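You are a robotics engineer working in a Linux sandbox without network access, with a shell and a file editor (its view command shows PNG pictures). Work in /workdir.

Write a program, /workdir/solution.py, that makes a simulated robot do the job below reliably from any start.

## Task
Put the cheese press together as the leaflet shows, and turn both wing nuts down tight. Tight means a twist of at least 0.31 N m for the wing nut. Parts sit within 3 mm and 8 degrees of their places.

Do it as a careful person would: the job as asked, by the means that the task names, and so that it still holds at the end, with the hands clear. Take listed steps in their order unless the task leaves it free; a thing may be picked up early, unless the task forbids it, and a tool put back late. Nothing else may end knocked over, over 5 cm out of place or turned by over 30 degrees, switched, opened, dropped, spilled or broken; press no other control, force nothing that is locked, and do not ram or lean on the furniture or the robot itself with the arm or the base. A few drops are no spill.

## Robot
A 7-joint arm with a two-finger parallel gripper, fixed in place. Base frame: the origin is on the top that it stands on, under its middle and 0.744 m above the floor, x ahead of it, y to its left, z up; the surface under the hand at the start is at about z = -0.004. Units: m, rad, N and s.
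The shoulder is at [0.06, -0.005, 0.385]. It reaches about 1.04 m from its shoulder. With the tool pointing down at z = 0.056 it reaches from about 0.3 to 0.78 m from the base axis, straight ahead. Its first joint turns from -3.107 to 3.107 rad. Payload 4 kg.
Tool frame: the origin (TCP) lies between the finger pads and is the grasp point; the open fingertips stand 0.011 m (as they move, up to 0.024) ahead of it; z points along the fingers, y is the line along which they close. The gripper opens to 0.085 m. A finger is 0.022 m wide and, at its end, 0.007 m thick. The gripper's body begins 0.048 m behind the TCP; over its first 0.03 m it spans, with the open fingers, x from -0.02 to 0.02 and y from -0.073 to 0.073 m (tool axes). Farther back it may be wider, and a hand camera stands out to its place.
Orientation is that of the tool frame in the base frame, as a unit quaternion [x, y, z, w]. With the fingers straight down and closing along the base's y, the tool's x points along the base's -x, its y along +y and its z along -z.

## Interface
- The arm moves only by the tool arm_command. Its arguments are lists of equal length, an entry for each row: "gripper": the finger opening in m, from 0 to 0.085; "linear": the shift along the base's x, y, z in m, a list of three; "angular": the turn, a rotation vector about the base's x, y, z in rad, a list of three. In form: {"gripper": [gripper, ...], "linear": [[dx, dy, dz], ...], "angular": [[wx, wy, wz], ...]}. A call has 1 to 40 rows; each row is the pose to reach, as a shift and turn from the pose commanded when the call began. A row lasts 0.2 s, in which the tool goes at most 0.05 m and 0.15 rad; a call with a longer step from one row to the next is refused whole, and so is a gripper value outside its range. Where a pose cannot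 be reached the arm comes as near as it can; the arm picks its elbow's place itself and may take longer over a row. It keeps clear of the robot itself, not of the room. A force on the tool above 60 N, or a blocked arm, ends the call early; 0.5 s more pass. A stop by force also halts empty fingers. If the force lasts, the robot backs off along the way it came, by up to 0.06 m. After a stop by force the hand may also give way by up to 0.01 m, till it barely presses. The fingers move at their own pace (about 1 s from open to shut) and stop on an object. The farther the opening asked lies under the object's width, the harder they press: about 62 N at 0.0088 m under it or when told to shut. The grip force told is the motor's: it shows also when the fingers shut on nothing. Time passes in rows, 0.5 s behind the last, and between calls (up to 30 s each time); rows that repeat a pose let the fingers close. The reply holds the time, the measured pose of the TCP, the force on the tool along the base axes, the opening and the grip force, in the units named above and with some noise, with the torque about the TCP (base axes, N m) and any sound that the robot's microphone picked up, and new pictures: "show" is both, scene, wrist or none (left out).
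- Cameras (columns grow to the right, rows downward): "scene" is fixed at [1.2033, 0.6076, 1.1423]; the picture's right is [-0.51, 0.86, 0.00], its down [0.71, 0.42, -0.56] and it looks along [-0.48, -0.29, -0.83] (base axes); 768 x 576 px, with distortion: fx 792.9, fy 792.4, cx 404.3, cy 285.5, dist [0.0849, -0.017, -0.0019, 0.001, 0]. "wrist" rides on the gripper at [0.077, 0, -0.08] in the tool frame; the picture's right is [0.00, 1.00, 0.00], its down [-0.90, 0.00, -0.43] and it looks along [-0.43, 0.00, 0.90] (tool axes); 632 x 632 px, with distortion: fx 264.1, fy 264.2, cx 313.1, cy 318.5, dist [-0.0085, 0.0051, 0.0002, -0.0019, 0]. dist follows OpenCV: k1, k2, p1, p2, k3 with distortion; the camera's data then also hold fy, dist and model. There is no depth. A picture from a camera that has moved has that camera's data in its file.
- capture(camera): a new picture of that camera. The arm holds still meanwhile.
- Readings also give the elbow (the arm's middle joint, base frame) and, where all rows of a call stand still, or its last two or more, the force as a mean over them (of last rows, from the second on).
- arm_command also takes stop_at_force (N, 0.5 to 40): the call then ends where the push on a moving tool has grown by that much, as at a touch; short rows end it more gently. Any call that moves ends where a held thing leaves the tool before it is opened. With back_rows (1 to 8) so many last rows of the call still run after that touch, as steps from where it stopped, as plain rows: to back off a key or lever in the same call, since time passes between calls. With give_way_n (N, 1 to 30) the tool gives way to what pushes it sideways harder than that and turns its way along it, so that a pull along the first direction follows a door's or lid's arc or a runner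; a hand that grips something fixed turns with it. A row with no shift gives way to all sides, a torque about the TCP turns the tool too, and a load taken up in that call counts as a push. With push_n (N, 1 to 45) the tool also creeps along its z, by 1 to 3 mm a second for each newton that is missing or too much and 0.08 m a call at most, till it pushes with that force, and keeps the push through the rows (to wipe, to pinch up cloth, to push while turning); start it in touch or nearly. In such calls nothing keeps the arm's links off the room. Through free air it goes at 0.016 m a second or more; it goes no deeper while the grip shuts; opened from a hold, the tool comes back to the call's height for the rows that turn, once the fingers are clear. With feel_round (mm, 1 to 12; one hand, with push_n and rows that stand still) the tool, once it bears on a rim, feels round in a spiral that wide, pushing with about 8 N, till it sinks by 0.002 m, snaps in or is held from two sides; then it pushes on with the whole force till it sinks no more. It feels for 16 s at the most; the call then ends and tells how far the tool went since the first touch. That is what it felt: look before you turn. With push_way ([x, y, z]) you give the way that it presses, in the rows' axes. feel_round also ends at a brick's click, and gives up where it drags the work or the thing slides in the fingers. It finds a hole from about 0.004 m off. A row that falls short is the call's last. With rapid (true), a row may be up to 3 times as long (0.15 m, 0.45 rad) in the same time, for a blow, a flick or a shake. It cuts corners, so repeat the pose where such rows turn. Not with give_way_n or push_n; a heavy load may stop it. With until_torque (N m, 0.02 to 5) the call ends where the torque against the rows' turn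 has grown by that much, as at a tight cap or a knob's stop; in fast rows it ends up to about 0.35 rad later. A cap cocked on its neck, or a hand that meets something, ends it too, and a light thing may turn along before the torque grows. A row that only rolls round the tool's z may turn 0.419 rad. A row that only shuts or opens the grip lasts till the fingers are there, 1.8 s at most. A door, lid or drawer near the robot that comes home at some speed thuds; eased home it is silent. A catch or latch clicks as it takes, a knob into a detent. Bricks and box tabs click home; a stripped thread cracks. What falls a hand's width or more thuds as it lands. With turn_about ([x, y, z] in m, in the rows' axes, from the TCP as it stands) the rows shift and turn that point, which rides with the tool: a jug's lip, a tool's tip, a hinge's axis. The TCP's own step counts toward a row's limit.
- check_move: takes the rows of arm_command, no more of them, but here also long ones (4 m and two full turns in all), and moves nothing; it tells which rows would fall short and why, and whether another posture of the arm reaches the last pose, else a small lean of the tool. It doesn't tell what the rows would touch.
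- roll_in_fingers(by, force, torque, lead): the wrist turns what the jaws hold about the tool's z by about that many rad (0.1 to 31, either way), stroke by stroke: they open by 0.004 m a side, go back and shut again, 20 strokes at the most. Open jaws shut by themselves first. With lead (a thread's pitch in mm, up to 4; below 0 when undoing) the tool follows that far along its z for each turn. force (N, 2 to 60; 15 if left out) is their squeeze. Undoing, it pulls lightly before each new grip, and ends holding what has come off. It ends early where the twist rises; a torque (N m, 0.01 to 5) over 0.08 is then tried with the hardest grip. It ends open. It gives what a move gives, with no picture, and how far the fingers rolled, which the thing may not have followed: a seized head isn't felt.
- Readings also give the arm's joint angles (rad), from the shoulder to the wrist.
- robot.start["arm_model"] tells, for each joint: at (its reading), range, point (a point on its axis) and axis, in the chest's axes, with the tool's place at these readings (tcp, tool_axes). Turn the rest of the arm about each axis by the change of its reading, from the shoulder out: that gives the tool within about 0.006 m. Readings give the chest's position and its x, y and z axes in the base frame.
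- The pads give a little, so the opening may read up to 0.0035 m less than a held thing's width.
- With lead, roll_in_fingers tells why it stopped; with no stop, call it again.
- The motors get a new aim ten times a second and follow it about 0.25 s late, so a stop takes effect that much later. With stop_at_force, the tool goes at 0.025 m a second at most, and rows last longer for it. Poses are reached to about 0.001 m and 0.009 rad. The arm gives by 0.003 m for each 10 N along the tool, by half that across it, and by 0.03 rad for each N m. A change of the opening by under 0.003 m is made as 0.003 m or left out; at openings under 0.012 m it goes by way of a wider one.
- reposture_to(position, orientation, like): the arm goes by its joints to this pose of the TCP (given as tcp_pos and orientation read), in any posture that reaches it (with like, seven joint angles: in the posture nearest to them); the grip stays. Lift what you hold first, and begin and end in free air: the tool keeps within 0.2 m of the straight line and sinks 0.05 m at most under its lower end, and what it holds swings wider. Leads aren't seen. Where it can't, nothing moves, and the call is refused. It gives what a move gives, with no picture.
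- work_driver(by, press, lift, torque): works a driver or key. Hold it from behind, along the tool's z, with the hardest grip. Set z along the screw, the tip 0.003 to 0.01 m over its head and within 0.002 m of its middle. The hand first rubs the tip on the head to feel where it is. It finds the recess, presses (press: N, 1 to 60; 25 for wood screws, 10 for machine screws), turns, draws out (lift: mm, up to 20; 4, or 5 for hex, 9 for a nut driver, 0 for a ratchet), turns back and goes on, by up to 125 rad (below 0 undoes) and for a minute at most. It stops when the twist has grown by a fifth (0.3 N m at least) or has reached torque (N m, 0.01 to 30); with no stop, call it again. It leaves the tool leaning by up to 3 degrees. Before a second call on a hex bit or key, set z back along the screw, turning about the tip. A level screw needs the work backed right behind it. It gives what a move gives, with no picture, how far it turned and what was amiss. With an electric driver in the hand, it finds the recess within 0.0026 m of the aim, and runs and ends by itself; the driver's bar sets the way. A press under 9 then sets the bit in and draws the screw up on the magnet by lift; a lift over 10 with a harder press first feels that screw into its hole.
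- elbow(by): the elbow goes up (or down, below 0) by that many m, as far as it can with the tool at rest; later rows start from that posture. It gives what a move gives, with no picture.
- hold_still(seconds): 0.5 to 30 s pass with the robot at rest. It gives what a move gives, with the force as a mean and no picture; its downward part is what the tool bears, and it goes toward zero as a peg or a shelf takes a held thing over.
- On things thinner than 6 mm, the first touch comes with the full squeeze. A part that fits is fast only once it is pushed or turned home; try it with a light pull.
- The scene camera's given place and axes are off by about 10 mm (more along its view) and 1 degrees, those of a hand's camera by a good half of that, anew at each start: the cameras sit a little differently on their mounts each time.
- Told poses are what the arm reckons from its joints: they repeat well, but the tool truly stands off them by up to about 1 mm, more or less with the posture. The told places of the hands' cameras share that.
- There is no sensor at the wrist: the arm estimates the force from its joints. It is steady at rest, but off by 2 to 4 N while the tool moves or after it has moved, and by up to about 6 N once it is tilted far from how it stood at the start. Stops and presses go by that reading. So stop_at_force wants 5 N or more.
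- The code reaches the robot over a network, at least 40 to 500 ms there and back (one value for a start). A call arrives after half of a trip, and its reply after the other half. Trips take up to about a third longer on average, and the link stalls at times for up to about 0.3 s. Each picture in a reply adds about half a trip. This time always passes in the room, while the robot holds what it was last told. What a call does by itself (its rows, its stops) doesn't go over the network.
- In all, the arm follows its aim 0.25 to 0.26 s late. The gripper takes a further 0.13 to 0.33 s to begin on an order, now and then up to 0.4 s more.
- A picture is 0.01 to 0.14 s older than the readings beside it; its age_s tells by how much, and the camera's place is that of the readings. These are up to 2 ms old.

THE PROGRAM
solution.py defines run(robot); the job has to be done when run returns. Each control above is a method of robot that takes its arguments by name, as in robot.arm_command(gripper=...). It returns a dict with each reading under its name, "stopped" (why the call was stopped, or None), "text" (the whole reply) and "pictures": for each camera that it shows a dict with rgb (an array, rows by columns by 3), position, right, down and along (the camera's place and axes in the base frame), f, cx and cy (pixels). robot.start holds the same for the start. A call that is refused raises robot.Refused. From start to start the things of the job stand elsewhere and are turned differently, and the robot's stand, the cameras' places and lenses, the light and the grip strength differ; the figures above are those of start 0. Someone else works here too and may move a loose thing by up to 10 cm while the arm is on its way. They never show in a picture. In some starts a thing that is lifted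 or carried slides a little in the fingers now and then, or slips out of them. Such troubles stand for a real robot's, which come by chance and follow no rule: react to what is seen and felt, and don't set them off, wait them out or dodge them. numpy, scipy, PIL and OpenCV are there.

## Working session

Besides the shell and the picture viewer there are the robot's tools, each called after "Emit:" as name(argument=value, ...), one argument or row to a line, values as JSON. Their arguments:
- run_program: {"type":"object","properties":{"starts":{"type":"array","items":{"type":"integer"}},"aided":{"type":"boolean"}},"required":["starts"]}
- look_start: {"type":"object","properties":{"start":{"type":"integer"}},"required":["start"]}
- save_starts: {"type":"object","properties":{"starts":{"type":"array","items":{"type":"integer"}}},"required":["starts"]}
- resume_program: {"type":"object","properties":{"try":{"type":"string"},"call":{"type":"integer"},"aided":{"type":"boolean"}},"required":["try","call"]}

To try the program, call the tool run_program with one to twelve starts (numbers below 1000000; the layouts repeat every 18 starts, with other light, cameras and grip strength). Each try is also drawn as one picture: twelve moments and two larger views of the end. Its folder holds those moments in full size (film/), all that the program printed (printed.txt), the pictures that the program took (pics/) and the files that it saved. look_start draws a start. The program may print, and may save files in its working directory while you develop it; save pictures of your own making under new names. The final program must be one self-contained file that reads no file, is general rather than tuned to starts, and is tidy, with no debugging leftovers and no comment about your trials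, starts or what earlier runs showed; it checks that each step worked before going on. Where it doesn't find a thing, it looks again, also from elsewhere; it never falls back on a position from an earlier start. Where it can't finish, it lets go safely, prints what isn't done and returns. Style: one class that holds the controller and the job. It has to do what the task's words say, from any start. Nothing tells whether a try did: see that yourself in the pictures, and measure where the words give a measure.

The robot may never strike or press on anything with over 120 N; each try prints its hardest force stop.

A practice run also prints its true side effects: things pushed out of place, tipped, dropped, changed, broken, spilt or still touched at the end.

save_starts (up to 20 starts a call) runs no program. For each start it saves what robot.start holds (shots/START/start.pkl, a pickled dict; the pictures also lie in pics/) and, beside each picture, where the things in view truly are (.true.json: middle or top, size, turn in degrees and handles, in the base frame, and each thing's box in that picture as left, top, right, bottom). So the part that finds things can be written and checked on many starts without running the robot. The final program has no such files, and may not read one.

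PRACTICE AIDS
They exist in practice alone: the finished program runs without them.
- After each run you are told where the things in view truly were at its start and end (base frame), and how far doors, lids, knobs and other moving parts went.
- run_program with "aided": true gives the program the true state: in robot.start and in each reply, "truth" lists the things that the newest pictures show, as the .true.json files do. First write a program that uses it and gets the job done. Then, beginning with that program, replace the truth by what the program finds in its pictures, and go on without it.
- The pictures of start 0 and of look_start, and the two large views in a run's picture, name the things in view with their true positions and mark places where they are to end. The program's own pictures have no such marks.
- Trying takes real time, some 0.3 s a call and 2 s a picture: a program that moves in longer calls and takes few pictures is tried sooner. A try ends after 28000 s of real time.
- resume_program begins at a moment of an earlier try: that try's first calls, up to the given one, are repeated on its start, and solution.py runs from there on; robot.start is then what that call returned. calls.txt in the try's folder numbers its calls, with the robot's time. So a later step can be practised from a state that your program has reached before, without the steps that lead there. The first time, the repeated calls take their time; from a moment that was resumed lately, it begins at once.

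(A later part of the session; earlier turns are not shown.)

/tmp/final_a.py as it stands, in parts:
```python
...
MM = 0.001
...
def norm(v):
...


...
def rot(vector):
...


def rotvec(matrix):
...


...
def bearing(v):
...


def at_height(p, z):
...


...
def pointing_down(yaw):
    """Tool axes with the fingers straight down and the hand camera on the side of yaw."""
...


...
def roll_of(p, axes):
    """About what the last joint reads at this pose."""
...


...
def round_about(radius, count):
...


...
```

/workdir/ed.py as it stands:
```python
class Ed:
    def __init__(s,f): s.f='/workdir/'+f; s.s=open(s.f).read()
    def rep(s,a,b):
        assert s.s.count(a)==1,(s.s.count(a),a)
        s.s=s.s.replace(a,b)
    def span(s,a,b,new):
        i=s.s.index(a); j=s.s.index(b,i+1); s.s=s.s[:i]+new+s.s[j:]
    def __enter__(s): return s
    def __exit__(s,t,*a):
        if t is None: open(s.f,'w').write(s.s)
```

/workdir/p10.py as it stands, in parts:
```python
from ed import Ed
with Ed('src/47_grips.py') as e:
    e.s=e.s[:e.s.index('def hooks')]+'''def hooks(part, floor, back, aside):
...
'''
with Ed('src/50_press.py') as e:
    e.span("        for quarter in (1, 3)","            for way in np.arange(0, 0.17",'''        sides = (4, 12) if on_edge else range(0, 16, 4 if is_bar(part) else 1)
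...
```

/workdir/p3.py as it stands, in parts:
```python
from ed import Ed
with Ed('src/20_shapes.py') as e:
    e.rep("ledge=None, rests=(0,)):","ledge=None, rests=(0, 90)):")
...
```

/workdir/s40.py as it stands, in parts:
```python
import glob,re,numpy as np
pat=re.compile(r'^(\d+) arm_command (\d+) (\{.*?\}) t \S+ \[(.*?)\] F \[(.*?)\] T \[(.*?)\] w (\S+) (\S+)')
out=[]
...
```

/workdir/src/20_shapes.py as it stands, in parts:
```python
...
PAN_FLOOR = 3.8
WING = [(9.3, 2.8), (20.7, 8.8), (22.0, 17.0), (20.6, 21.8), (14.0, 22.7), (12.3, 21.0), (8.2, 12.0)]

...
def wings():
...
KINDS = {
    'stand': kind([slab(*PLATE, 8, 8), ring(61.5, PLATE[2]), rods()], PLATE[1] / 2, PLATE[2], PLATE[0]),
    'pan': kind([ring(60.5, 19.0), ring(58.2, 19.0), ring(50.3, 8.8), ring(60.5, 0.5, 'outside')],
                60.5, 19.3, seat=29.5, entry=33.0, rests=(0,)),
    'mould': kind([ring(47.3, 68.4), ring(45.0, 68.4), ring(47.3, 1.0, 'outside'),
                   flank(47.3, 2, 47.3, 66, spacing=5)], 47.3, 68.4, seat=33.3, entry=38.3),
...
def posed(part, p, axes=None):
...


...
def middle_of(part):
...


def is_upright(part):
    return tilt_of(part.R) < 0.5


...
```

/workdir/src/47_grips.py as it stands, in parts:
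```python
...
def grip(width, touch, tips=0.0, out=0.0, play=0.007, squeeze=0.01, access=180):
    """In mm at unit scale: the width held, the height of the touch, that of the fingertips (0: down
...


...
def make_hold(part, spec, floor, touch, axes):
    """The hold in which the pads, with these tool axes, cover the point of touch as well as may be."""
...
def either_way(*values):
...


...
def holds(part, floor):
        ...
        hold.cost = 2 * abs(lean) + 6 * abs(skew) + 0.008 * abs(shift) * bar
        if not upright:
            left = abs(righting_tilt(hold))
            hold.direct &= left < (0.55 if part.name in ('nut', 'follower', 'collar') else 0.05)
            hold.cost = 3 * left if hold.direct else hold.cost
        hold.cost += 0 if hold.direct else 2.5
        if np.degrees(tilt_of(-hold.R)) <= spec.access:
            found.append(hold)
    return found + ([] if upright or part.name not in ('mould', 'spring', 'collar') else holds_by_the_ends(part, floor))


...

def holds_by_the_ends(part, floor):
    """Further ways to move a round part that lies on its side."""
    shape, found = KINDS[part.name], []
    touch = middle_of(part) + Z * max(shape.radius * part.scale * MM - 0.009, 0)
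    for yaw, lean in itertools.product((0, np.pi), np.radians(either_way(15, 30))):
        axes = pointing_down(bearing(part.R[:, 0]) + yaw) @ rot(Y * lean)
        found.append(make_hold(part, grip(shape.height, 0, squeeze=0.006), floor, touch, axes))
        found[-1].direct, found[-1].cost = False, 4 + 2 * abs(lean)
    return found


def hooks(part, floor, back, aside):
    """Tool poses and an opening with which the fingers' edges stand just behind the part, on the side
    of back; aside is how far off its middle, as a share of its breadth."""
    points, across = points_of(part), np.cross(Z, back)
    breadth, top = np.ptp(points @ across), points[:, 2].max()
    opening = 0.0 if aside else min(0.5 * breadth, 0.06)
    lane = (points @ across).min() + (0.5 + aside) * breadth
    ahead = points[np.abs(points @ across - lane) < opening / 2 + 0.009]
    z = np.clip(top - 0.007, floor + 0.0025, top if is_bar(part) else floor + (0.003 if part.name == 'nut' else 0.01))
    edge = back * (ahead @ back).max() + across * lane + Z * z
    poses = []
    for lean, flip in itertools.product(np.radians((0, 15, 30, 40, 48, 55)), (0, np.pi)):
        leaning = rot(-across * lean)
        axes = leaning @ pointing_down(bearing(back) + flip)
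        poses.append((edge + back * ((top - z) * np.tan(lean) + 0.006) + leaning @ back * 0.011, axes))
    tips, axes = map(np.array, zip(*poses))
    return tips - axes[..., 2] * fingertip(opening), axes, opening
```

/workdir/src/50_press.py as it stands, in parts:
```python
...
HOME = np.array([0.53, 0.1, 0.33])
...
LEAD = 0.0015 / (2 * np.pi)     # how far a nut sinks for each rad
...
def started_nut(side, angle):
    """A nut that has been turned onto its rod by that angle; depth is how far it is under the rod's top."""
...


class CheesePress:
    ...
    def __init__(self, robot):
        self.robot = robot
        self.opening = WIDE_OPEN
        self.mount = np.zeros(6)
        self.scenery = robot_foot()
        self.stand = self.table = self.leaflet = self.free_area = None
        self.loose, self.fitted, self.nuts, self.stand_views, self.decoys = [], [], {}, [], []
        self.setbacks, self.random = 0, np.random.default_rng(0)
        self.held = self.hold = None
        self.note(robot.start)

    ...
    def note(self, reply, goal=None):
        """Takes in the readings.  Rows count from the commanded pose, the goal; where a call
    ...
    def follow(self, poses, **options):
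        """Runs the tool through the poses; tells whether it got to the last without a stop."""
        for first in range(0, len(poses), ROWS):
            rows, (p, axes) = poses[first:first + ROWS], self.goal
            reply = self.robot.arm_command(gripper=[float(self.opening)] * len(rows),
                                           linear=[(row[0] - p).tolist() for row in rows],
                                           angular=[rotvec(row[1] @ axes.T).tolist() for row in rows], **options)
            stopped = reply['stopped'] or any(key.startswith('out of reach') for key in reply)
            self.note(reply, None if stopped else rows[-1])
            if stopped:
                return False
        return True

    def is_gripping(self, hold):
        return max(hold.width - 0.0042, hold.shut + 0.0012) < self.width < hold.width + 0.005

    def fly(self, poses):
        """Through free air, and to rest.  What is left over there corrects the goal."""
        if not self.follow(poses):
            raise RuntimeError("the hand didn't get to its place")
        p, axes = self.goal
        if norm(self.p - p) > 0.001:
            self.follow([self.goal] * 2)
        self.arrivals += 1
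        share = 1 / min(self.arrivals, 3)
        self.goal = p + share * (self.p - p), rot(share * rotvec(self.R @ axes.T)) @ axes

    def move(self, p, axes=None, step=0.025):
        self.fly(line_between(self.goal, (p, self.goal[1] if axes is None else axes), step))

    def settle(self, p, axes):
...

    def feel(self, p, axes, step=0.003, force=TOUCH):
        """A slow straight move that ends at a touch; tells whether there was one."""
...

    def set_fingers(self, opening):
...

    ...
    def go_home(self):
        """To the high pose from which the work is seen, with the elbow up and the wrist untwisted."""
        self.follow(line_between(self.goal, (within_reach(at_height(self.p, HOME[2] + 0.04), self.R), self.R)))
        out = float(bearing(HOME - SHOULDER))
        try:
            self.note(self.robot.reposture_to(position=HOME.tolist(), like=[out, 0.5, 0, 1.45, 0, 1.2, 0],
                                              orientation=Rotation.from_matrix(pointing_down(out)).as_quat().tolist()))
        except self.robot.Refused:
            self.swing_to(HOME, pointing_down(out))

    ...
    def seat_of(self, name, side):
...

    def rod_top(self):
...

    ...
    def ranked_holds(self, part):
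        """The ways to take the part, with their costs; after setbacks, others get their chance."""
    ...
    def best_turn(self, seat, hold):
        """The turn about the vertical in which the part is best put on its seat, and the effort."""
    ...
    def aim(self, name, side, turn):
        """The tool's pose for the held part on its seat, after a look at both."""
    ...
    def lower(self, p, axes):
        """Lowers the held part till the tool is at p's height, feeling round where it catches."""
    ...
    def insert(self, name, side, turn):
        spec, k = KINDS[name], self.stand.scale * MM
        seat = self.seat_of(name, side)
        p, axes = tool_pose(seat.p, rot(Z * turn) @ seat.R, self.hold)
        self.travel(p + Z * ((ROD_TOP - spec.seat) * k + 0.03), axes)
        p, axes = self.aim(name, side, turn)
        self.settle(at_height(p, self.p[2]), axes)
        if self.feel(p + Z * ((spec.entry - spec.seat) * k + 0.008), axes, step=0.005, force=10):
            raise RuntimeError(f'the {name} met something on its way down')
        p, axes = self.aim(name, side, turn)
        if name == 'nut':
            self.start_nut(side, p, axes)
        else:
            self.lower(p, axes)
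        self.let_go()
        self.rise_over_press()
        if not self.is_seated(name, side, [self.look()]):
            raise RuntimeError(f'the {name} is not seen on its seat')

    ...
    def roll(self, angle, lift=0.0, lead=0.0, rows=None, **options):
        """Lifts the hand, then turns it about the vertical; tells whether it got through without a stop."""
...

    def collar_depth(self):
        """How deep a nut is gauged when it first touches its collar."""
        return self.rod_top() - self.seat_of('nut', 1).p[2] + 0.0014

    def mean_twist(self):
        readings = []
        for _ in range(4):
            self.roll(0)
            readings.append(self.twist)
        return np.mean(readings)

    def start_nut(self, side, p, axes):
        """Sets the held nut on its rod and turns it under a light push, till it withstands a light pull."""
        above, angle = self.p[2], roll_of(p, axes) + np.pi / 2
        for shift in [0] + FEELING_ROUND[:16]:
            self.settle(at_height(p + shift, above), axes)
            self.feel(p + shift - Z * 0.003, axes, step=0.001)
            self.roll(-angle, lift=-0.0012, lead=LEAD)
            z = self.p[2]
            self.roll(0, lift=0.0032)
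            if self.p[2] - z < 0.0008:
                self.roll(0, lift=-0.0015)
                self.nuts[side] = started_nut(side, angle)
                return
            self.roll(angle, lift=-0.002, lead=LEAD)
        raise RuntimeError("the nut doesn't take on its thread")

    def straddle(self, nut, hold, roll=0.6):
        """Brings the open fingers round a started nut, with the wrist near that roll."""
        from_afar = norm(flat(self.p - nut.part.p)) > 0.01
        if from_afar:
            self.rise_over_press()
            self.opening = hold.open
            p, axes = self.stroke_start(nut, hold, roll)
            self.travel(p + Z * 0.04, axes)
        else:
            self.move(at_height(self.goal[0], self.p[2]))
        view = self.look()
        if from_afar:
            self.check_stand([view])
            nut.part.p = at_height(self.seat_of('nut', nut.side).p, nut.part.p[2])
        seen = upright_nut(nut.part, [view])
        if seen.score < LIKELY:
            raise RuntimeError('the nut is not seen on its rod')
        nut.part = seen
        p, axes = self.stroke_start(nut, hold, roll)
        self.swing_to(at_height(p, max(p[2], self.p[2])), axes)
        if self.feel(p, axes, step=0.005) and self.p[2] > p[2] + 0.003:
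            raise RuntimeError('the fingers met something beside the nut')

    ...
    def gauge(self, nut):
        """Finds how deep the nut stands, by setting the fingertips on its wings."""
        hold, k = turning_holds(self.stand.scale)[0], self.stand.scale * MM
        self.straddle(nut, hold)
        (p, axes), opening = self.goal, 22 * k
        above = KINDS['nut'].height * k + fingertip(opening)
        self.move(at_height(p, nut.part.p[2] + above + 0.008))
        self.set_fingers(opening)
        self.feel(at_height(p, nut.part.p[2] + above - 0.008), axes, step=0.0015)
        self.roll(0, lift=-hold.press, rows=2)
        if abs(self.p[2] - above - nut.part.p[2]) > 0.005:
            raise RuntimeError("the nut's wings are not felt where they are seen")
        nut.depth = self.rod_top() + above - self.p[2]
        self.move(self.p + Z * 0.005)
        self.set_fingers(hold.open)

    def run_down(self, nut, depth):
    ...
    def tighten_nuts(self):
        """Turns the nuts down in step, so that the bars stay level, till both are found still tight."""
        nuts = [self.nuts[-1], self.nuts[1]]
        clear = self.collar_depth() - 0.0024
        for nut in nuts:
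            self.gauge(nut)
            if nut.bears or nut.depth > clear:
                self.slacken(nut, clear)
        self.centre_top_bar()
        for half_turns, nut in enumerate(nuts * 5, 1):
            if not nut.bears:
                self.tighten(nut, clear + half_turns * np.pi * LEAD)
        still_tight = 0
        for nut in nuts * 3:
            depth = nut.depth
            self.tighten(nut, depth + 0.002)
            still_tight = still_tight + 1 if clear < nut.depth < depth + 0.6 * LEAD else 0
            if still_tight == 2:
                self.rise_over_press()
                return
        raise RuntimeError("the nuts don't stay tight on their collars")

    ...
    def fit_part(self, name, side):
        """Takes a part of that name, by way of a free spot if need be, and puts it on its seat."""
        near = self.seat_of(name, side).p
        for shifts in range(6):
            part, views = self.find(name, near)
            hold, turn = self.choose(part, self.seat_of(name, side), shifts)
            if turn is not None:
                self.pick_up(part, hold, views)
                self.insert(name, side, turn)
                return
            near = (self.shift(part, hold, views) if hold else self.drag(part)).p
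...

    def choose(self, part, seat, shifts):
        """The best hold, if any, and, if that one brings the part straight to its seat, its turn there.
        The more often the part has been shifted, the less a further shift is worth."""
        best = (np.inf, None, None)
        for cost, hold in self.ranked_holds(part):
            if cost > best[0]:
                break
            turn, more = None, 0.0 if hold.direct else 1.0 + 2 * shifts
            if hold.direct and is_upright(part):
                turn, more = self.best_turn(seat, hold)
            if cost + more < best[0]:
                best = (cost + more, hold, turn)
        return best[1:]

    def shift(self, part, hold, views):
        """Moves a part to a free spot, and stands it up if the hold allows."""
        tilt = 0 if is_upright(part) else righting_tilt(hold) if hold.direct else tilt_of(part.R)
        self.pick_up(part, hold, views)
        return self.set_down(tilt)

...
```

```bash
cd /workdir && awk '$1>=455 && $1<=535' runs/057_start124/dev_calls.txt | cut -c1-260 | sed -e 's/arm_command/ac/' | awk 'NR%2==1'
```

```text
455 ac 2 {} t 1097.2 [0.3695, 0.3208, 0.2385] F [0.43, 0.91, -0.51] T [-0.25, 0.02, -0.07] w 0.0218 0.1 q [ 0.9   0.51  0.15  1.77 -0.1   0.87  1.66] yaw 2373  
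457 ac 2 {} t 1100.3 [0.3697, 0.3209, 0.2306] F [0.6, -0.4, 7.0] T [-0.18, 0.18, 0.15] w 0.0218 0.1 q [ 0.9   0.52  0.14  1.78 -0.1   0.84  1.66] yaw 2373  
459 ac 2 {} t 1102.7 [0.3692, 0.3206, 0.2358] F [1.78, 3.28, -0.95] T [-0.63, 0.22, 0.02] w 0.0538 0.1 q [ 0.9   0.51  0.14  1.78 -0.1   0.86  1.66] yaw 2373  
461 ac 19 {} t 1108.2 [0.3055, 0.2613, 0.2161] F [1.9, 3.28, 0.3] T [-0.71, 0.21, -0.19] w 0.0384 0.1 q [ 1.24  0.44  0.58  2.09 -0.36  0.71  0.32] yaw 749  
463 ac 2 {} t 1112.4 [0.3049, 0.2615, 0.187] F [1.14, 2.03, 2.04] T [-0.29, 0.25, -0.01] w 0.024 47.6 q [ 1.2   0.5   0.52  2.12 -0.42  0.62  0.37] yaw 750  
465 ac 2 {} t 1114.3 [0.3043, 0.261, 0.1868] F [1.8, 1.5, 6.9] T [-0.47, -0.03, -0.04] w 0.024 47.7 q [ 1.2   0.49  0.52  2.13 -0.42  0.62  0.37] yaw 752  
467 ac 2 {} t 1116.3 [0.3052, 0.2601, 0.1868] F [-0.5, 2.2, 6.7] T [-0.36, 0.05, 0.1] w 0.024 46.9 q [ 1.19  0.49  0.51  2.13 -0.42  0.62  0.38] yaw 750  
469 ac 2 {} t 1118.3 [0.305, 0.2608, 0.1867] F [0.6, 1.1, 6.6] T [-0.37, 0.05, 0.41] w 0.024 47.3 q [ 1.19  0.5   0.52  2.12 -0.42  0.62  0.36] yaw 741  
471 ac 2 {} t 1121.2 [0.3051, 0.2607, 0.1868] F [0.77, 1.49, 1.45] T [-0.26, 0.01, 0.21] w 0.0384 0.0 q [ 1.19  0.5   0.52  2.12 -0.42  0.62  0.36] yaw 743  
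473 ac 20 {} t 1127.5 [0.2391, 0.2021, 0.2501] F [0.8, 0.6, 0.1] T [-0.32, 0.08, 0.17] w 0.0531 0.1 q [ 1.04  0.16  0.23  2.29 -0.06  0.7   1.65] yaw 2420  
476 ac 8 {'stop_at_force': 7} t 1135.7 [0.24, 0.2, 0.2116] F [1.3, 1.2, 0.7] T [-0.41, 0.19, 0.26] w 0.0531 0.1 q [ 1.04  0.26  0.25  2.35 -0.13  0.54  1.72] yaw 2411  
478 ac 2 {} t 1138.4 [0.2404, 0.2004, 0.2121] F [1.91, 1.94, 0.86] T [-0.31, 0.09, 0.17] w 0.0429 26.7 q [ 1.04  0.26  0.26  2.35 -0.12  0.55  1.72] yaw 2411  
480 ac 40 {'until_torque': 0.4} t 1147.9 [0.2404, 0.2005, 0.2111] F [-1.0, 0.8, 11.2] T [-0.5, 0.03, 0.13] w 0.0429 26.1 q [ 1.42  0.3   0.72  2.37 -0.37  0.57 -1.13] yaw -728  
482 ac 15 {} t 1153.3 [0.2407, 0.2003, 0.2111] F [1.0, 0.4, 1.9] T [-0.24, 0.21, 0.1] w 0.0538 0.0 q [ 0.74  0.26 -0.12  2.34  0.07  0.53  1.51] yaw 2418  
484 ac 2 {} t 1155.8 [0.2407, 0.2003, 0.2111] F [-0.2, -0.9, 9.4] T [-0.34, 0.19, 0.12] w 0.0429 26.0 q [ 0.74  0.26 -0.12  2.34  0.07  0.53  1.51] yaw 2418  
486 ac 2 {} t 1166.2 [0.2403, 0.2005, 0.2105] F [1.22, 1.27, 0.35] T [-0.2, 0.05, 0.12] w 0.0538 0.1 q [ 1.39  0.3   0.69  2.36 -0.36  0.58 -1.16] yaw -732  
488 ac 2 {} t 1171.4 [0.2406, 0.2004, 0.2104] F [1.62, 1.94, 1.31] T [-0.11, 0.19, 0.23] w 0.0429 26.6 q [ 0.71  0.27 -0.15  2.34  0.08  0.53  1.48] yaw 2405  
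490 ac 40 {'until_torque': 0.4} t 1180.9 [0.2403, 0.2006, 0.2097] F [0.1, -0.4, 10.1] T [-0.35, 0.21, 0.02] w 0.0429 26.2 q [ 1.35  0.3   0.64  2.36 -0.33  0.56 -0.97] yaw -520  
492 ac 2 {} t 1183.7 [0.2404, 0.2001, 0.2487] F [0.3, 0.2, -1.3] T [-0.05, 0.1, 0.0] w 0.0538 0.1 q [ 1.44  0.18  0.7   2.31 -0.19  0.7  -1.12] yaw -522  
495 ac 2 {} t 1196.5 [0.3698, 0.3212, 0.2512] F [0.5, 1.3, 1.3] T [-0.36, 0.09, -0.03] w 0.0538 0.0 q [ 0.79  0.49 -0.02  1.74  0.01  0.9   1.53] yaw 2347  
497 ac 1 {} t 1199.4 [0.3695, 0.3215, 0.2117] F [0.92, 1.57, 2.86] T [-0.4, 0.1, 0.1] w 0.0538 0.0 q [ 0.78  0.56 -0.03  1.79  0.02  0.79  1.52] yaw 2347  
499 ac 2 {} t 1202.5 [0.3691, 0.3211, 0.2121] F [0.0, 0.9, 8.9] T [-0.54, 0.15, 0.08] w 0.0429 26.5 q [ 0.78  0.56 -0.03  1.79  0.02  0.79  1.52] yaw 2347  
501 ac 2 {} t 1213.7 [0.3693, 0.321, 0.2112] F [0.54, 0.89, 1.88] T [-0.29, 0.19, 0.07] w 0.0538 0.1 q [ 1.34  0.67  0.83  1.82 -0.61  0.93 -1.  ] yaw -760  
503 ac 2 {} t 1218.9 [0.369, 0.3213, 0.211] F [0.1, 1.42, 1.02] T [-0.41, 0.0, 0.09] w 0.0429 26.5 q [ 0.78  0.56 -0.04  1.79  0.03  0.79  1.55] yaw 2384  
505 ac 40 {'until_torque': 0.4} t 1228.5 [0.3694, 0.3208, 0.2107] F [0.8, 0.4, 5.8] T [-0.41, 0.02, -0.05] w 0.0429 26.8 q [ 1.34  0.67  0.82  1.82 -0.6   0.92 -1.01] yaw -767  
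507 ac 15 {} t 1234.0 [0.3697, 0.3216, 0.2107] F [0.4, 1.8, 0.3] T [-0.44, -0.13, -0.04] w 0.0538 0.0 q [ 0.77  0.56 -0.05  1.79  0.04  0.79  1.54] yaw 2375  
509 ac 2 {} t 1236.5 [0.3693, 0.3213, 0.2107] F [-0.2, 0.8, 7.2] T [-0.57, 0.12, -0.06] w 0.0429 26.4 q [ 0.77  0.56 -0.05  1.79  0.04  0.79  1.54] yaw 2373  
511 ac 2 {} t 1252.2 [0.3693, 0.3209, 0.2098] F [0.29, 1.71, -0.81] T [-0.46, -0.1, -0.11] w 0.0538 0.1 q [ 1.27  0.64  0.71  1.82 -0.52  0.88 -0.7 ] yaw -382  
513 ac 32 {} t 1260.2 [0.2401, 0.2, 0.2504] F [0.19, 2.97, 0.12] T [-0.77, 0.29, -0.08] w 0.0538 0.1 q [ 0.88  0.16  0.05  2.28 -0.01  0.7   1.81] yaw 2626  
516 ac 8 {'stop_at_force': 7} t 1268.0 [0.2407, 0.2002, 0.2097] F [1.0, 1.2, 1.3] T [-0.34, 0.12, 0.15] w 0.0538 0.1 q [ 0.91  0.26  0.09  2.35 -0.04  0.53  1.83] yaw 2609  
518 ac 2 {} t 1270.7 [0.2407, 0.2004, 0.2101] F [1.1, 1.36, 1.73] T [-0.35, 0.11, 0.14] w 0.0429 26.4 q [ 0.91  0.26  0.09  2.35 -0.04  0.53  1.83] yaw 2608  
520 ac 40 {'until_torque': 0.4} t 1280.2 [0.2403, 0.2007, 0.2093] F [-1.3, 1.3, 10.3] T [-0.48, 0.18, 0.16] w 0.0429 26.3 q [ 1.58  0.36  0.95  2.37 -0.53  0.62 -0.94] yaw -728  
522 ac 15 {} t 1286.7 [0.2409, 0.2001, 0.209] F [1.0, 0.6, -0.1] T [-0.27, 0.12, 0.01] w 0.0538 0.1 q [ 1.53  0.34  0.88  2.37 -0.48  0.6   2.14] yaw 2424  
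524 ac 2 {} t 1289.8 [0.241, 0.2003, 0.2093] F [-0.2, 0.1, 10.7] T [-0.53, 0.01, 0.14] w 0.0429 26.9 q [ 1.53  0.34  0.88  2.37 -0.48  0.6   2.13] yaw 2413  
526 ac 2 {} t 1300.2 [0.2404, 0.2008, 0.2086] F [1.21, -0.03, 0.15] T [-0.17, 0.07, 0.05] w 0.0538 0.1 q [ 1.58  0.36  0.95  2.37 -0.52  0.62 -0.76] yaw -538  
528 ac 2 {} t 1301.9 [0.2403, 0.2008, 0.2086] F [1.23, -0.01, 0.05] T [-0.16, 0.09, 0.06] w 0.0538 0.1 q [ 1.58  0.36  0.95  2.37 -0.52  0.62 -0.76] yaw -538  
530 ac 2 {} t 1303.8 [0.2404, 0.2006, 0.2094] F [2.18, 0.5, -0.7] T [-0.22, 0.33, -0.01] w 0.0538 0.0 q [ 1.58  0.36  0.95  2.37 -0.52  0.62 -0.77] yaw -538  
532 ac 2 {} t 1305.6 [0.2403, 0.2006, 0.2094] F [2.18, 0.47, -0.69] T [-0.21, 0.35, 0.0] w 0.0538 0.0 q [ 1.58  0.36  0.95  2.37 -0.52  0.62 -0.76] yaw -538  
534 ac 2 {} t 1307.4 [0.2403, 0.2006, 0.2094] F [2.2, 0.45, -0.66] T [-0.2, 0.37, -0.01] w 0.0538 0.0 q [ 1.58  0.36  0.95  2.37 -0.52  0.62 -0.77] yaw -538  
```

```bash
cd /workdir && grep -h "out of reach" runs/0[3-5]*/log.txt | sed -e 's/^\[[0-9]*\] *! *//' -e 's/[0-9.]\+/N/g' | sort | uniq -c | sort -rn | head -20; grep -l "out of reach" runs/0[3-5]*/log.txt; cat s39.py; cat s40.py
```

```text
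     13 {'out of reach, approached as far as the arm can': "row N (row N: the arm would meet the robot's body; short by N m and N rad)"}
      2 {'out of reach, approached as far as the arm can': 'row N (row N: joint N at its end (N is at the shoulder); short by N m and N rad)'}
      1 out of reach, approached as f
runs/030_start9/log.txt
runs/034_start25/log.txt
runs/057_start124/log.txt
runs/058_start124/log.txt
from dev import *
d=sys.argv[1]; n=int(sys.argv[2]); name=sys.argv[3]
S=pickle.load(open(f'runs/{d}/states.pkl','rb'))
job=CheesePress.__new__(CheesePress); vars(job).update(pickle.loads(S[n]))
part=job.named(name)[0]; print(middle_of(part),np.degrees(bearing(part.R[:,0])),np.degrees(tilt_of(part.R)),job.setbacks)
floor=job.floor_of(part)
for h in holds(part,floor):
    p,a=tool_pose(part.p,part.R,h)
    sp=job.spheres(h.open); B=job.bodies(part,floor)
    rooms=[clearance(p,a,sp,[b],-1)[0] for b in B]
    print(h.direct,'cost %.1f'%h.cost,'z',np.round(a[:,2],2),'x',np.round(a[:,0],2),'reach',reachable(p,a),'roll %.2f'%roll_of(p,a),'span %.3f'%norm(wrist_of(p,a)-SHOULDER),'bend',np.round(wrist_bend(p,a),2),'floor %.1f'%(1000*clearance(p,a,sp,[],floor)[0]),'room %.1f'%(1000*min(rooms)),np.argmin(rooms),'strain %.1f'%strain(p,a))
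print([(round(c,1),h.direct) for c,h in job.ranked_holds(part)])
import glob,re,numpy as np
pat=re.compile(r'^(\d+) arm_command (\d+) (\{.*?\}) t \S+ \[(.*?)\] F \[(.*?)\] T \[(.*?)\] w (\S+) (\S+)')
out=[]
for f in sorted(glob.glob('runs/0[3-5]*/dev_calls.txt')):
    if int(f[5:8])<36: continue
    L=[]
    for l in open(f):
        m=pat.match(l)
        if m: L.append((int(m[1]),int(m[2]),m[3],eval(m[4])[2]*1000,eval(m[5])[2],float(m[7]),float(m[8]),'stopped' in l))
    for i in range(1,len(L)-3):
        a,b,c,d=L[i:i+4]
        if 'stop_at_force' in a[2] and a[1]>=15 and 0.04<a[5]<0.048 and a[6]>20 and b[2]=='{}' and b[1]>8 and c[1]==1 and a[3]>195:
            out.append((c[3]-b[3],'%s %d: first %.1f sank %.1f rose %.1f  F %.1f %.1f %.1f next %d'%(f[5:17],a[0],L[i-1][3]-a[3],a[3]-b[3],c[3]-b[3],a[4],b[4],c[4],d[1])))
out.sort()
print(len(out),np.unique(np.round([o[0] for o in out],1),return_counts=True))
for o in out[:8]+out[-22:]: print(o[1])
```

```bash
cd /workdir && grep -n "" runs/057_start128/log.txt | sed -n '95,175p' | cut -c1-200; echo; grep -n "" runs/057_start131/log.txt | sed -n '50,130p' | cut -c1-200
```

```text
95:[338] found nut [541.6 378.2   5.2] yaw -111 tilt 119 sc 0.46 
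96:[338]   pick direct True lean 58 skew 0 yaw -21 p [-0.  20.2 17.9]
97:[351]   held w 42.9 (42.9) hold [ 0.  18.7 18.7] q [ 1.32  1.33  0.32  1.45  1.13  0.8  -2.59]
98:[351]   set down nut [448.5 296.3  11.5] yaw -23 tilt 21 sc 0.00
99:[354]   gap -1.1
100:[365] found nut [449.7 299.2   9.1] yaw -22 tilt 0 sc 0.46 
101:[365]   pick direct True lean 0 skew 0 yaw 68 p [ 0.   0.  26.9]
102:[372]   held w 42.9 (42.9) hold [ 0.   0.  26.8] q [ 0.62  0.95 -0.05  1.7   0.09  0.5   0.47]
103:[374]   aim [413.8 175.3 214.4] stand [357.5 108.1] 50.02 deg sc 0.52 q [ 0.02  0.48 -0.61  1.9   0.35  0.88  2.17]
104:[377]   aim [413.9 175.2 214.4] stand [357.6 108. ] 50.02 deg sc 0.53 q [ 0.04  0.52 -0.59  1.92  0.38  0.81  2.14]
105:[394] >>> Setback: the stand is not in sight.
106:[394] RECOVER t 1091.6
107:[411] SURVEY [('nut', 0.44), ('nut', 0.42)]
108:[417]   seated False sc 0.24 [-7.   3.1  4.4] 
109:[417] ===== ('nut', 1) t 1158.8
110:[423] found nut [438.  117.9  37.4] yaw 137 tilt 119 sc 0.52 
111:[423] >>> Setback: there is no way to take the nut.
112:[423] RECOVER t 1201.6
113:[440] SURVEY [('nut', 0.52), ('nut', 0.41)]
114:[446]   seated False sc 0.25 [4.5 1.4 2.9] 
115:[446] ===== ('nut', 1) t 1289.2
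116:[452] found nut [438.3 117.9  37.4] yaw 138 tilt 119 sc 0.52 
117:[452] >>> Setback: there is no way to take the nut.
118:[452] RECOVER t 1332.0
119:[469] SURVEY [('nut', 0.41), ('nut', 0.51)]
120:[475]   seated False sc 0.24 [4.7 1.3 3.9] 
121:[475] ===== ('nut', 1) t 1417.0
122:[481] found nut [647.3 244.3   9.1] yaw 50 tilt 0 sc 0.46 
123:[481]   pick direct True lean 0 skew 0 yaw -40 p [ 0.   0.  26.9]
124:[488]   held w 42.9 (42.9) hold [-0.   0.4 26.9] q [ 0.47  1.18  0.18  1.06 -0.21  0.92 -0.96]
125:[491]   aim [419.3 177.3 214.5] stand [362.6 110.3] 49.99 deg sc 0.48 q [-0.12  0.56 -0.83  1.87  0.5   0.94  2.02]
126:[494]   aim [419.4 177.2 214.5] stand [362.8 110.1] 50.08 deg sc 0.52 q [-0.09  0.59 -0.8   1.91  0.55  0.87  1.98]
127:[503]   seated True sc 0.53 [0.1 0.2 3. ] 
128:[503] ===== ('nut', -1) t 1517.0
129:[509] found nut [441.1 127.3  37.4] yaw 141 tilt 119 sc 0.52 
130:[509] >>> Setback: there is no way to take the nut.
131:[509] RECOVER t 1532.5
132:[526] SURVEY [('nut', 0.52)]
133:[532]   seated False sc 0.21 [3.8 7.1 6.7] 
134:[532] ===== ('nut', -1) t 1614.9
135:[538] found nut [441.1 127.2  37.4] yaw 141 tilt 119 sc 0.52 
136:[538] >>> Setback: there is no way to take the nut.
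137:[538] RECOVER t 1658.2
138:[557] SURVEY [('nut', 0.54)]
139:[563]   seated False sc 0.21 [4.  7.6 6.7] 
140:[563] ===== ('nut', -1) t 1754.2
141:[569] found nut [441.4 127.   37.4] yaw 141 tilt 119 sc 0.52 
142:[569] >>> Setback: there is no way to take the nut.
143:[569] RECOVER t 1797.2
144:[588] SURVEY [('nut', 0.52)]
145:[594]   seated False sc 0.23 [ 4.7 -0.3  3.2] 
146:[594] ===== ('nut', -1) t 1894.9
147:[601] found nut [441.2 127.1  37.4] yaw 141 tilt 119 sc 0.52 
148:[601] >>> Setback: there is no way to take the nut.
149:[601] RECOVER t 1939.5
150:[619] SURVEY [('nut', 0.33)]
151:[625]   seated False sc 0.21 [4.  7.4 7. ] 
152:[625] ===== ('nut', -1) t 2033.7
153:[647] SURVEY [('nut', 0.31)]
154:[670] SURVEY [('nut', 0.51)]
155:[676] found nut [441.3 127.1  37.4] yaw 140 tilt 119 sc 0.53 
156:[676] >>> Setback: there is no way to take the nut.
157:[676] RECOVER t 2259.9
158:[695] SURVEY [('nut', 0.31)]
159:[701]   seated False sc 0.23 [3.  1.6 0.6] 
160:[701] ===== ('nut', -1) t 2356.8
161:[713] found nut [441.2 127.2  37.4] yaw 141 tilt 119 sc 0.52 
162:[713] >>> Setback: there is no way to take the nut.
163:[713] RECOVER t 2430.6
164:[730] SURVEY [('nut', 0.32)]
165:[736]   seated False sc 0.21 [ 4.3 -0.3  2.9] 
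166:[736] ===== ('nut', -1) t 2528.8
167:[759] SURVEY [('nut', 0.31)]
168:[771] found nut [441.1 127.1  37.4] yaw 141 tilt 119 sc 0.51 
169:[771] >>> Setback: there is no way to take the nut.
170:[771] RECOVER t 2694.6
171:[789] SURVEY [('nut', 0.34)]
172:[795]   seated False sc 0.21 [ 2.4 -8.5  5.2] 
173:[795] ===== ('nut', -1) t 2793.2
174:[818] SURVEY [('nut', 0.3)]
175:[840] SURVEY [('nut', 0.33)]

50:[204]   aim [414.2  26.9 137.4] stand [414.1  26.9] 175.30 deg sc 0.58 q [ 0.2   0.33  0.17  2.05 -0.08  0.76 -0.06]
51:[207]   aim [414.2  26.8 137.4] stand [414.1  26.8] 175.28 deg sc 0.59 q [ 0.19  0.38  0.16  2.08 -0.1   0.69 -0.05]
52:[209]   lowered: off [ 0.1  0.1 -0. ]
53:[212]   seated True sc 0.59 [ 0.6 -0.3 -3. ] 
54:[212] ===== ('spring', 1) t 506.1
55:[218] found spring [ 443.1 -104.4   15.7] yaw 0 tilt 0 sc 0.72 
56:[218]   pick direct True lean 0 skew 0 yaw -30 p [ 0.   0.  39.8]
57:[229]   held w 17.1 (16.9) hold [-0.   0.  39.8] q [-0.21  0.83  0.09  2.04 -0.26  0.29 -0.  ]
58:[232]   aim [326.3  34.2 171.4] stand [413.5  26.7] 175.10 deg sc 0.58 q [ 0.13  0.13  0.01  2.26 -0.01  0.75  0.07]
59:[235]   aim [326.3  34.2 171.4] stand [413.5  26.7] 175.10 deg sc 0.59 q [ 0.13  0.18  0.01  2.3  -0.01  0.66  0.07]
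60:[237]   lowered: off [ 0.4  0.2 -3.1]
61:[240]   seated True sc 0.65 [3.6 1.3 3. ] 
62:[240] ===== ('spring', -1) t 575.5
63:[247] found spring [767.1  27.5  15.7] yaw 0 tilt 0 sc 0.61 
64:[247]   pick direct True lean 0 skew 0 yaw 60 p [ 0.   0.  39.8]
65:[255]   held w 17.1 (16.9) hold [-0.3 -0.5 39.9] q [ 0.02  1.37 -0.08  0.54  0.08  1.24  0.99]
66:[256]    ! {'heard': 'thud'}
67:[256]    ! STOP stopped in row 15: the held thing left the tool; the commanded pose is now the measured one
68:[256] >>> Setback: the spring slipped out of the fingers.
69:[256] RECOVER t 623.5
70:[274] SURVEY [('top', 0.63), ('spr', 0.54), ('nut', 0.49), ('nut', 0.47), ('col', 0.67), ('col', 0.65)]
71:[280]   seated False sc 0.20 [-3.4 -2.8  3. ] 
72:[280] ===== ('spring', -1) t 666.6
73:[286] found spring [563.9  19.4   5.6] yaw 86 tilt 90 sc 0.47 
74:[286]   pick direct False lean -15 skew 0 yaw -4 p [ 0.  18.3 29.2]
75:[296]   held w 17.1 (16.9) hold [-0.  16.2 29.1] q [ 0.02  1.12 -0.    1.26 -0.02  1.02 -0.08]
76:[296]   set down spring [642.9 -32.8   5.6] yaw -158 tilt 90 sc 0.00
77:[298]   gap -0.2
78:[323] SURVEY [('top', 0.65), ('spr', 0.53), ('nut', 0.51), ('nut', 0.48), ('col', 0.67), ('col', 0.61)]
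79:[329] found spring [643.9 -33.4   5.6] yaw 23 tilt 90 sc 0.43 
80:[329]   pick direct False lean 0 skew -0 yaw -67 p [-0.  16.2 24.3]
81:[337]   held w 17.1 (16.9) hold [-0.  14.  24.6] q [ 0.06  1.1   0.25  1.31 -0.31  0.77 -0.9 ]
82:[337]   set down spring [642.9 -57.8   5.6] yaw -158 tilt 90 sc 0.00
83:[339]   gap -0.1
84:[363] SURVEY [('top', 0.65), ('spr', 0.47), ('nut', 0.52), ('nut', 0.47), ('col', 0.67), ('col', 0.6)]
85:[369] found spring [643.6 -58.8   5.6] yaw 23 tilt 90 sc 0.41 
86:[369]   pick direct False lean 0 skew 0 yaw -67 p [-0.  16.2 24.3]
87:[378]   held w 17.1 (16.9) hold [-0.  14.  24.4] q [ 0.01  1.1   0.25  1.29 -0.31  0.78 -0.85]
88:[378]   set down spring [642.9 -57.8   5.6] yaw -158 tilt 90 sc 0.00
89:[380]   gap 0.2
90:[405] SURVEY [('top', 0.67), ('spr', 0.49), ('nut', 0.49), ('nut', 0.47), ('col', 0.67), ('col', 0.64)]
91:[411] found spring [643.4 -59.3   5.6] yaw 22 tilt 90 sc 0.40 
92:[411]   pick direct False lean 0 skew 0 yaw -68 p [-0.  16.2 24.3]
93:[420]   held w 17.1 (16.9) hold [ 0.  14.6 23.9] q [ 0.01  1.1   0.25  1.3  -0.31  0.78 -0.86]
94:[420]   set down spring [642.9 -57.8   5.6] yaw -158 tilt 90 sc 0.00
95:[422]   gap -0.1
96:[447] SURVEY [('top', 0.61), ('spr', 0.47), ('nut', 0.46), ('nut', 0.46), ('col', 0.64), ('col', 0.63)]
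97:[453] found spring [643.3 -59.2   5.6] yaw 23 tilt 90 sc 0.42 
98:[453]   pick direct False lean 0 skew 0 yaw -67 p [ 0.  16.2 24.3]
99:[461]   held w 17.1 (16.9) hold [-0.  15.1 24.7] q [-0.03  1.09  0.16  1.3  -0.21  0.76 -0.93]
100:[461]   set down spring [642.9 -57.8   5.6] yaw -158 tilt 90 sc 0.00
101:[463]   gap -0.1
102:[472] found spring [644.2 -59.    5.6] yaw 22 tilt 90 sc 0.43 
103:[472]   pick direct False lean 0 skew -0 yaw -68 p [-0.  16.2 24.3]
104:[482]   held w 16.8 (16.9) hold [-0.  13.8 24.2] q [-0.04  1.1   0.14  1.29 -0.17  0.77 -0.95]
105:[482]   set down spring [642.9 -57.8   5.6] yaw -158 tilt 90 sc 0.00
106:[484]   gap 0.2
107:[487] >>> Setback: the spring cannot be brought into a good grip.
108:[487] RECOVER t 1260.1
109:[505] SURVEY [('top', 0.61), ('spr', 0.46), ('nut', 0.47), ('nut', 0.46), ('col', 0.63), ('col', 0.62)]
110:[511]   seated False sc 0.21 [-3.7 -2.7  3. ] 
111:[511] ===== ('spring', -1) t 1315.1
112:[534] SURVEY [('top', 0.6), ('spr', 0.44), ('nut', 0.47), ('nut', 0.47), ('col', 0.66), ('col', 0.65)]
113:[557] SURVEY [('top', 0.64), ('spr', 0.45), ('nut', 0.47), ('nut', 0.46), ('col', 0.65), ('col', 0.63)]
114:[563] found spring [644.2 -59.5   5.6] yaw 23 tilt 90 sc 0.39 
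115:[563]   pick direct False lean -0 skew 0 yaw 113 p [-0.  16.2 24.3]
116:[574]   held w 17.1 (16.9) hold [-0.  15.3 25. ] q [-0.35  1.16 -0.47  1.28  0.59  0.84  1.7 ]
117:[574]   set down spring [642.9 -57.8   5.6] yaw -158 tilt 90 sc 0.00
118:[576]   gap 0.0
119:[602] SURVEY [('top', 0.64), ('spr', 0.47), ('nut', 0.48), ('nut', 0.46), ('col', 0.66), ('col', 0.66)]
120:[608] found spring [644.2 -59.    5.6] yaw 22 tilt 90 sc 0.42 
121:[608]   pick direct False lean 0 skew -0 yaw -68 p [-0.  16.2 24.3]
122:[619]   held w 17.1 (16.9) hold [-0.  13.9 24.4] q [-0.01  1.1   0.19  1.29 -0.24  0.78 -0.91]
123:[619]   set down spring [642.9 -57.8   5.6] yaw -158 tilt 90 sc 0.00
124:[621]   gap 0.1
125:[647] SURVEY [('top', 0.63), ('spr', 0.38), ('nut', 0.46), ('nut', 0.46), ('col', 0.66), ('col', 0.64)]
126:[675] SURVEY [('top', 0.63), ('spr', 0.48), ('nut', 0.47), ('nut', 0.47), ('col', 0.66), ('col', 0.64)]
127:[681] found spring [643.5 -59.1   5.6] yaw 23 tilt 90 sc 0.40 
128:[681]   pick direct False lean 0 skew 0 yaw -67 p [ 0.  16.2 24.3]
129:[690]   held w 17.1 (16.9) hold [ 0.  14.1 24.2] q [-0.01  1.09  0.19  1.3  -0.24  0.77 -0.91]
130:[690]   set down spring [642.9 -57.8   5.6] yaw -158 tilt 90 sc 0.00
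```

```bash
cd /workdir && for s in 124 125 126 127 129 130; do echo "== $s"; grep -h "mount\|counted\|gauged\|  nut \|stroke" runs/057_start$s/log.txt | cut -c1-150 | sed -e 's/ q \[.*//' -e 's/stand \[.*//' | tr '\n' '|' | sed -e 's/\[[0-9]*\] *//g' | fold -w 220; echo; done
```

```text
== 124
mount [ -1.5   1.9  -5.2 -14.    7.6   5. ] table -0.0076 scale 0.980 |counted 1.98|gauged -1 3.62 centre z 196.23|counted 1.99|gauged 1 4.42 centre z 195.43|nut -1 at -0.25 free|nut 1 at 0.50 free|nut -1 at 1.25 free|
== 125
mount [-1.7 -4.1  9.1  4.9  3.5 -3.6] table 0.0002 scale 1.001 |counted 2.01|gauged -1 4.39 centre z 207.71|counted 1.98|gauged 1 4.59 centre z 207.51|nut -1 at -0.32 free|nut 1 at 0.50 free|nut -1 at 1.18 free|nut 1 at 
2.00 free|nut -1 at 2.68 free|nut 1 at 3.50 free|stroke True depth 9.52 w 0.0439|stroke True depth 9.55 w 0.0176|stroke True depth 9.57 w 0.0176|nut -1 at 3.36 twist 0.84|stroke True depth 9.79 w 0.0439|stroke True depth
 9.83 w 0.018|nut 1 at 3.62 twist 0.52|stroke True depth 9.59 w 0.018|nut -1 at 3.38 twist 0.45|stroke True depth 9.85 w 0.0176|nut 1 at 3.64 twist 0.55|
== 126
mount [10.2  4.1 -0.4 -0.1  6.8  1.2] table -0.0024 scale 0.994 |counted 1.97|gauged -1 5.46 centre z 202.58|stroke False depth 4.98 w 0.018|stroke False depth 4.50 w 0.0172|counted 1.96|gauged 1 5.66 centre z 202.38|str
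oke False depth 5.18 w 0.0176|stroke False depth 4.70 w 0.0172|stroke True depth 5.39 w 0.0436|stroke True depth 5.41 w 0.0176|stroke False depth 5.60 w 0.0172|nut -1 at -0.25 free|nut 1 at 0.50 free|nut -1 at 1.25 free|
stroke True depth 8.04 w 0.0436|stroke False depth 8.23 w 0.0176|nut 1 at 2.06 free|nut -1 at 2.75 free|stroke True depth 9.52 w 0.0436|stroke False depth 9.71 w 0.0176|nut 1 at 3.55 free|nut -1 at 4.25 free|stroke True 
depth 10.84 w 0.0488|stroke True depth 10.87 w 0.0176|nut 1 at 4.70 twist 0.65|stroke True depth 10.76 w 0.0436|stroke True depth 10.95 w 0.0188|nut -1 at 4.78 twist 0.66|stroke True depth 10.97 w 0.0184|nut -1 at 4.81 t
wist 0.72|stroke True depth 10.88 w 0.0172|nut 1 at 4.72 twist 0.49|
== 127
mount [ 3.  -5.1 -6.   4.5  0.8 -2. ] table -0.0049 scale 1.048 |counted 1.99|gauged -1 2.82 centre z 214.14|counted 2.02|gauged 1 3.42 centre z 213.54|nut -1 at -0.25 free|stroke True depth 5.11 w 0.046|stroke False dep
th 5.30 w 0.0185|nut 1 at 0.50 free|stroke True depth 6.30 w 0.0455|stroke False depth 6.49 w 0.0187|nut -1 at 1.25 free|stroke True depth 8.24 w 0.046|stroke False depth 8.43 w 0.0187|nut 1 at 1.94 free|nut -1 at 2.75 f
ree|stroke True depth 9.81 w 0.046|stroke False depth 10.00 w 0.0185|nut 1 at 3.51 free|stroke True depth 10.00 w 0.0411|stroke True depth 10.04 w 0.0192|nut -1 at 3.54 twist 0.44|stroke True depth 10.22 w 0.0411|stroke 
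True depth 10.28 w 0.0187|nut 1 at 3.78 twist 0.71|stroke True depth 10.07 w 0.0192|nut -1 at 3.57 twist 0.64|stroke True depth 10.31 w 0.0187|nut 1 at 3.81 twist 0.72|
== 129
mount [ 0.4  3.1 -7.5  1.4  3.5  4.4] table -0.0074 scale 1.031 |counted 1.99|gauged -1 2.42 centre z 208.51|counted 1.96|gauged 1 3.22 centre z 207.71|nut -1 at -0.25 free|nut 1 at 0.50 free|nut -1 at 1.25 free|nut 1 at
 2.00 free|nut -1 at 2.75 free|stroke True depth 9.01 w 0.0452|stroke True depth 9.05 w 0.0184|nut 1 at 2.65 twist 0.62|stroke True depth 9.74 w 0.0452|stroke True depth 9.74 w 0.0187|nut -1 at 3.35 twist 0.59|stroke Tru
e depth 9.74 w 0.0187|nut -1 at 3.35 twist 0.68|stroke True depth 9.05 w 0.018|nut 1 at 2.66 twist 0.60|
== 130
mount [ -0.7  -7.1  -4.4  -9.8  11.1 -12. ] table -0.0035 scale 1.022 |counted 1.99|gauged -1 2.77 centre z 210.10|counted 2.00|gauged 1 2.47 centre z 210.40|nut -1 at -0.25 free|nut 1 at 0.50 free|nut -1 at 1.25 free|nu
t 1 at 2.00 free|stroke True depth 8.20 w 0.0448|stroke True depth 8.22 w 0.0184|nut -1 at 1.88 twist 0.56|stroke True depth 8.67 w 0.0448|stroke True depth 8.69 w 0.0184|nut 1 at 2.36 twist 0.71|stroke True depth 8.22 w
 0.0181|nut -1 at 1.89 twist 0.62|stroke True depth 8.70 w 0.0188|nut 1 at 2.36 twist 0.70|
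```

```bash
cd /workdir && rm -rf /tmp/src_bak6 && cp -r src /tmp/src_bak6 && cat > /tmp/e1.py <<'EOF'
from ed import Ed
with Ed('src/47_grips.py') as e:
    e.rep("""    return found + ([] if upright or part.name not in ('mould', 'spring', 'collar') else holds_by_the_ends(part, floor))
""","""    return found + ([] if upright or part.name in ('follower', 'pusher') else holds_by_the_ends(part, floor))
""")
    e.span("def holds_by_the_ends","def hooks",'''def holds_by_the_ends(part, floor):
    """Further ways to move a round part that lies on its side."""
    shape, k, found = KINDS[part.name], part.scale * MM, []
    length = NUT_WAIST if part.name == 'nut' else shape.height
    touch = part.p + part.R[:, 2] * length * k / 2 + Z * max(shape.radius * k - 0.009, 0)
    for yaw, lean in itertools.product((0, np.pi), np.radians(either_way(15, 30, 45))):
        axes = pointing_down(bearing(part.R[:, 0]) + yaw) @ rot(Y * lean)
        found.append(make_hold(part, grip(length, 0, squeeze=0.006), floor, touch, axes))
        found[-1].direct, found[-1].cost = False, 4 + 2 * abs(lean)
    return found


''')
with Ed('src/20_shapes.py') as e:
    e.rep("""WING = [""","""NUT_WAIST = 19.0        # from a nut's underside to where a finger comes to rest between its wings
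WING = [""")
    e.rep('''def is_upright(part):''','''def end_for_end(part):
    return posed(part, 2 * middle_of(part) - part.p, part.R @ rot(Y * np.pi))


def is_upright(part):''')
with Ed('src/50_press.py') as e:
    e.rep("self.stand = self.table = self.leaflet = self.free_area = None","self.stand = self.table = self.leaflet = self.free_area = self.thread_top = None")
    e.rep("""            self.note(reply, None if stopped else rows[-1])
            if stopped:
                return False
        return True
""","""            self.note(reply, None if stopped else rows[-1])
            if stopped and "meet the robot's body" in reply['text'] and self.centre_elbow():
                done = np.argmin([norm(q - self.p) + 0.1 * norm(rotvec(a @ self.R.T)) for q, a in rows])
                return self.follow([self.goal] + poses[first + done:], **options)
            if stopped:
                return False
        return True

    def reposture(self, p, axes, joints):
        quaternion = Rotation.from_matrix(axes).as_quat()
        self.note(self.robot.reposture_to(position=p.tolist(), orientation=quaternion.tolist(), like=joints))

    def centre_elbow(self):
        \"\"\"Swings the elbow back over the arm, in steps so small that the tool stays put; tells whether it did.\"\"\"
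        p, axes = self.p, self.R
        for steps in range(8):
            if abs(self.joints[2]) < 0.3:
                return steps > 0
            self.reposture(p, axes, [float(q - 0.4 * np.sign(q) * (i == 2)) for i, q in enumerate(self.joints)])
        return False
""")
    e.rep("""            self.note(self.robot.reposture_to(position=HOME.tolist(), like=[out, 0.5, 0, 1.45, 0, 1.2, 0],
                                              orientation=Rotation.from_matrix(pointing_down(out)).as_quat().tolist()))
""","""            self.reposture(HOME, pointing_down(out), [out, 0.5, 0, 1.45, 0, 1.2, 0])
""")
    e.rep("""        p, axes = self.aim(name, side, turn)
        if name == 'nut':
            self.start_nut(side, p, axes)
        else:
            self.lower(p, axes)
""","""        if name == 'nut':
            self.start_nut(side, turn)
        else:
            self.lower(*self.aim(name, side, turn))
""")
    e.span("    def collar_depth","    def mean_twist",'''    def collar_depth(self):
        """How deep a nut is when it first touches its collar."""
        return self.rod_top() - self.seat_of('nut', 1).p[2] - 0.0005

''')
    e.span("    def start_nut","    def straddle",'''    def withstands_pull(self):
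        """Whether the gripped nut holds the hand back, as that is told to rise bit by bit."""
        (p, axes), z = self.goal, self.p[2]
        for pull in (0.002, 0.003, 0.004):
            self.follow([(at_height(p, z + pull), axes)] * 2)
            is_fast = z + pull - self.p[2] > 0.0014
            if is_fast:
                break
        self.follow([(at_height(p, z), axes)] * 2)
        return is_fast

    def start_nut(self, side, turn):
        """Sets the held nut on its rod and turns it under a light push, till it withstands a light pull."""
        above, last_roll, is_hooked = self.p[2], -np.pi / 2, False
        for shift in [0, 0] + round_about(0.0013, 3):
            if not is_hooked:
                p, axes = self.aim('nut', side, turn)
                self.settle(at_height(p + shift, above), axes)
                self.feel(p + shift - Z * 0.003, axes, step=0.001)
            angle = roll_of(*self.goal) - last_roll
            self.roll(-angle, lift=-0.003 if is_hooked else -0.0012, lead=LEAD)
            if self.withstands_pull():
                self.nuts[side] = started_nut(side, angle)
                return
            self.roll(angle, lead=LEAD)
            is_hooked, last_roll = self.feel(at_height(self.goal[0], above), self.goal[1], step=0.001), -2.5
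        raise RuntimeError("the nut doesn't take on its thread")

''')
    e.rep('''        """Finds how deep the nut stands, by setting the fingertips on its wings."""''','''        """The height at which the nut stands, found by setting the fingertips on its wings."""''')
    e.rep("""        if abs(self.p[2] - above - nut.part.p[2]) > 0.005:
            raise RuntimeError("the nut's wings are not felt where they are seen")
        nut.depth = self.rod_top() + above - self.p[2]
        self.move(self.p + Z * 0.005)
        self.set_fingers(hold.open)
""","""        height = self.p[2] - above
        if abs(height - nut.part.p[2]) > 0.005:
            raise RuntimeError("the nut's wings are not felt where they are seen")
        self.move(self.p + Z * 0.005)
        self.set_fingers(hold.open)
        return height
""")
    e.rep("""        for nut in nuts:
            self.gauge(nut)
            if nut.bears""","""        heights = [self.gauge(nut) for nut in nuts]
        self.thread_top = self.thread_top or min(height + nut.depth for nut, height in zip(nuts, heights))
        for nut, height in zip(nuts, heights):
            nut.depth = self.thread_top - height
            if nut.bears""")
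    e.rep("""            hold, turn = self.choose(part, self.seat_of(name, side), shifts)
""","""            part, hold, turn = self.choose(part, self.seat_of(name, side), shifts)
""")
    e.span("    def choose","    def shift",'''    def choose(self, part, seat, shifts):
        """The part, with its ends swapped if they are alike and that helps; the best hold, if any; and, if
        that hold brings it straight to its seat, its turn there.  Each shift makes a further one worth less."""
        best = (np.inf, part, None, None)
        is_reversible = part.name in ('spring', 'collar') and not is_upright(part)
        for part in [part] + [end_for_end(part)] * is_reversible:
            for cost, hold in self.ranked_holds(part):
                if cost > best[0]:
                    break
                turn, more = None, 0.0 if hold.direct else 1.0 + 2 * shifts
                if hold.direct and is_upright(part):
                    turn, more = self.best_turn(seat, hold)
                if cost + more < best[0]:
                    best = (cost + more, part, hold, turn)
        return best[1:]

''')
EOF
PYTHONPATH=. python3 /tmp/e1.py && grep -n "is not part\|is not but\|is not other" src/*.py
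```

```text
src/50_press.py:178:        loose = [body for part in self.loose if part is not but for body in solids_of(part)]
src/50_press.py:244:        self.loose = [part for part in self.loose if all(part is not other for other in within)]
src/50_press.py:441:        self.loose = [other for other in self.loose if other is not part]
src/50_press.py:484:        self.loose = [other for other in self.loose if other is not part]
```

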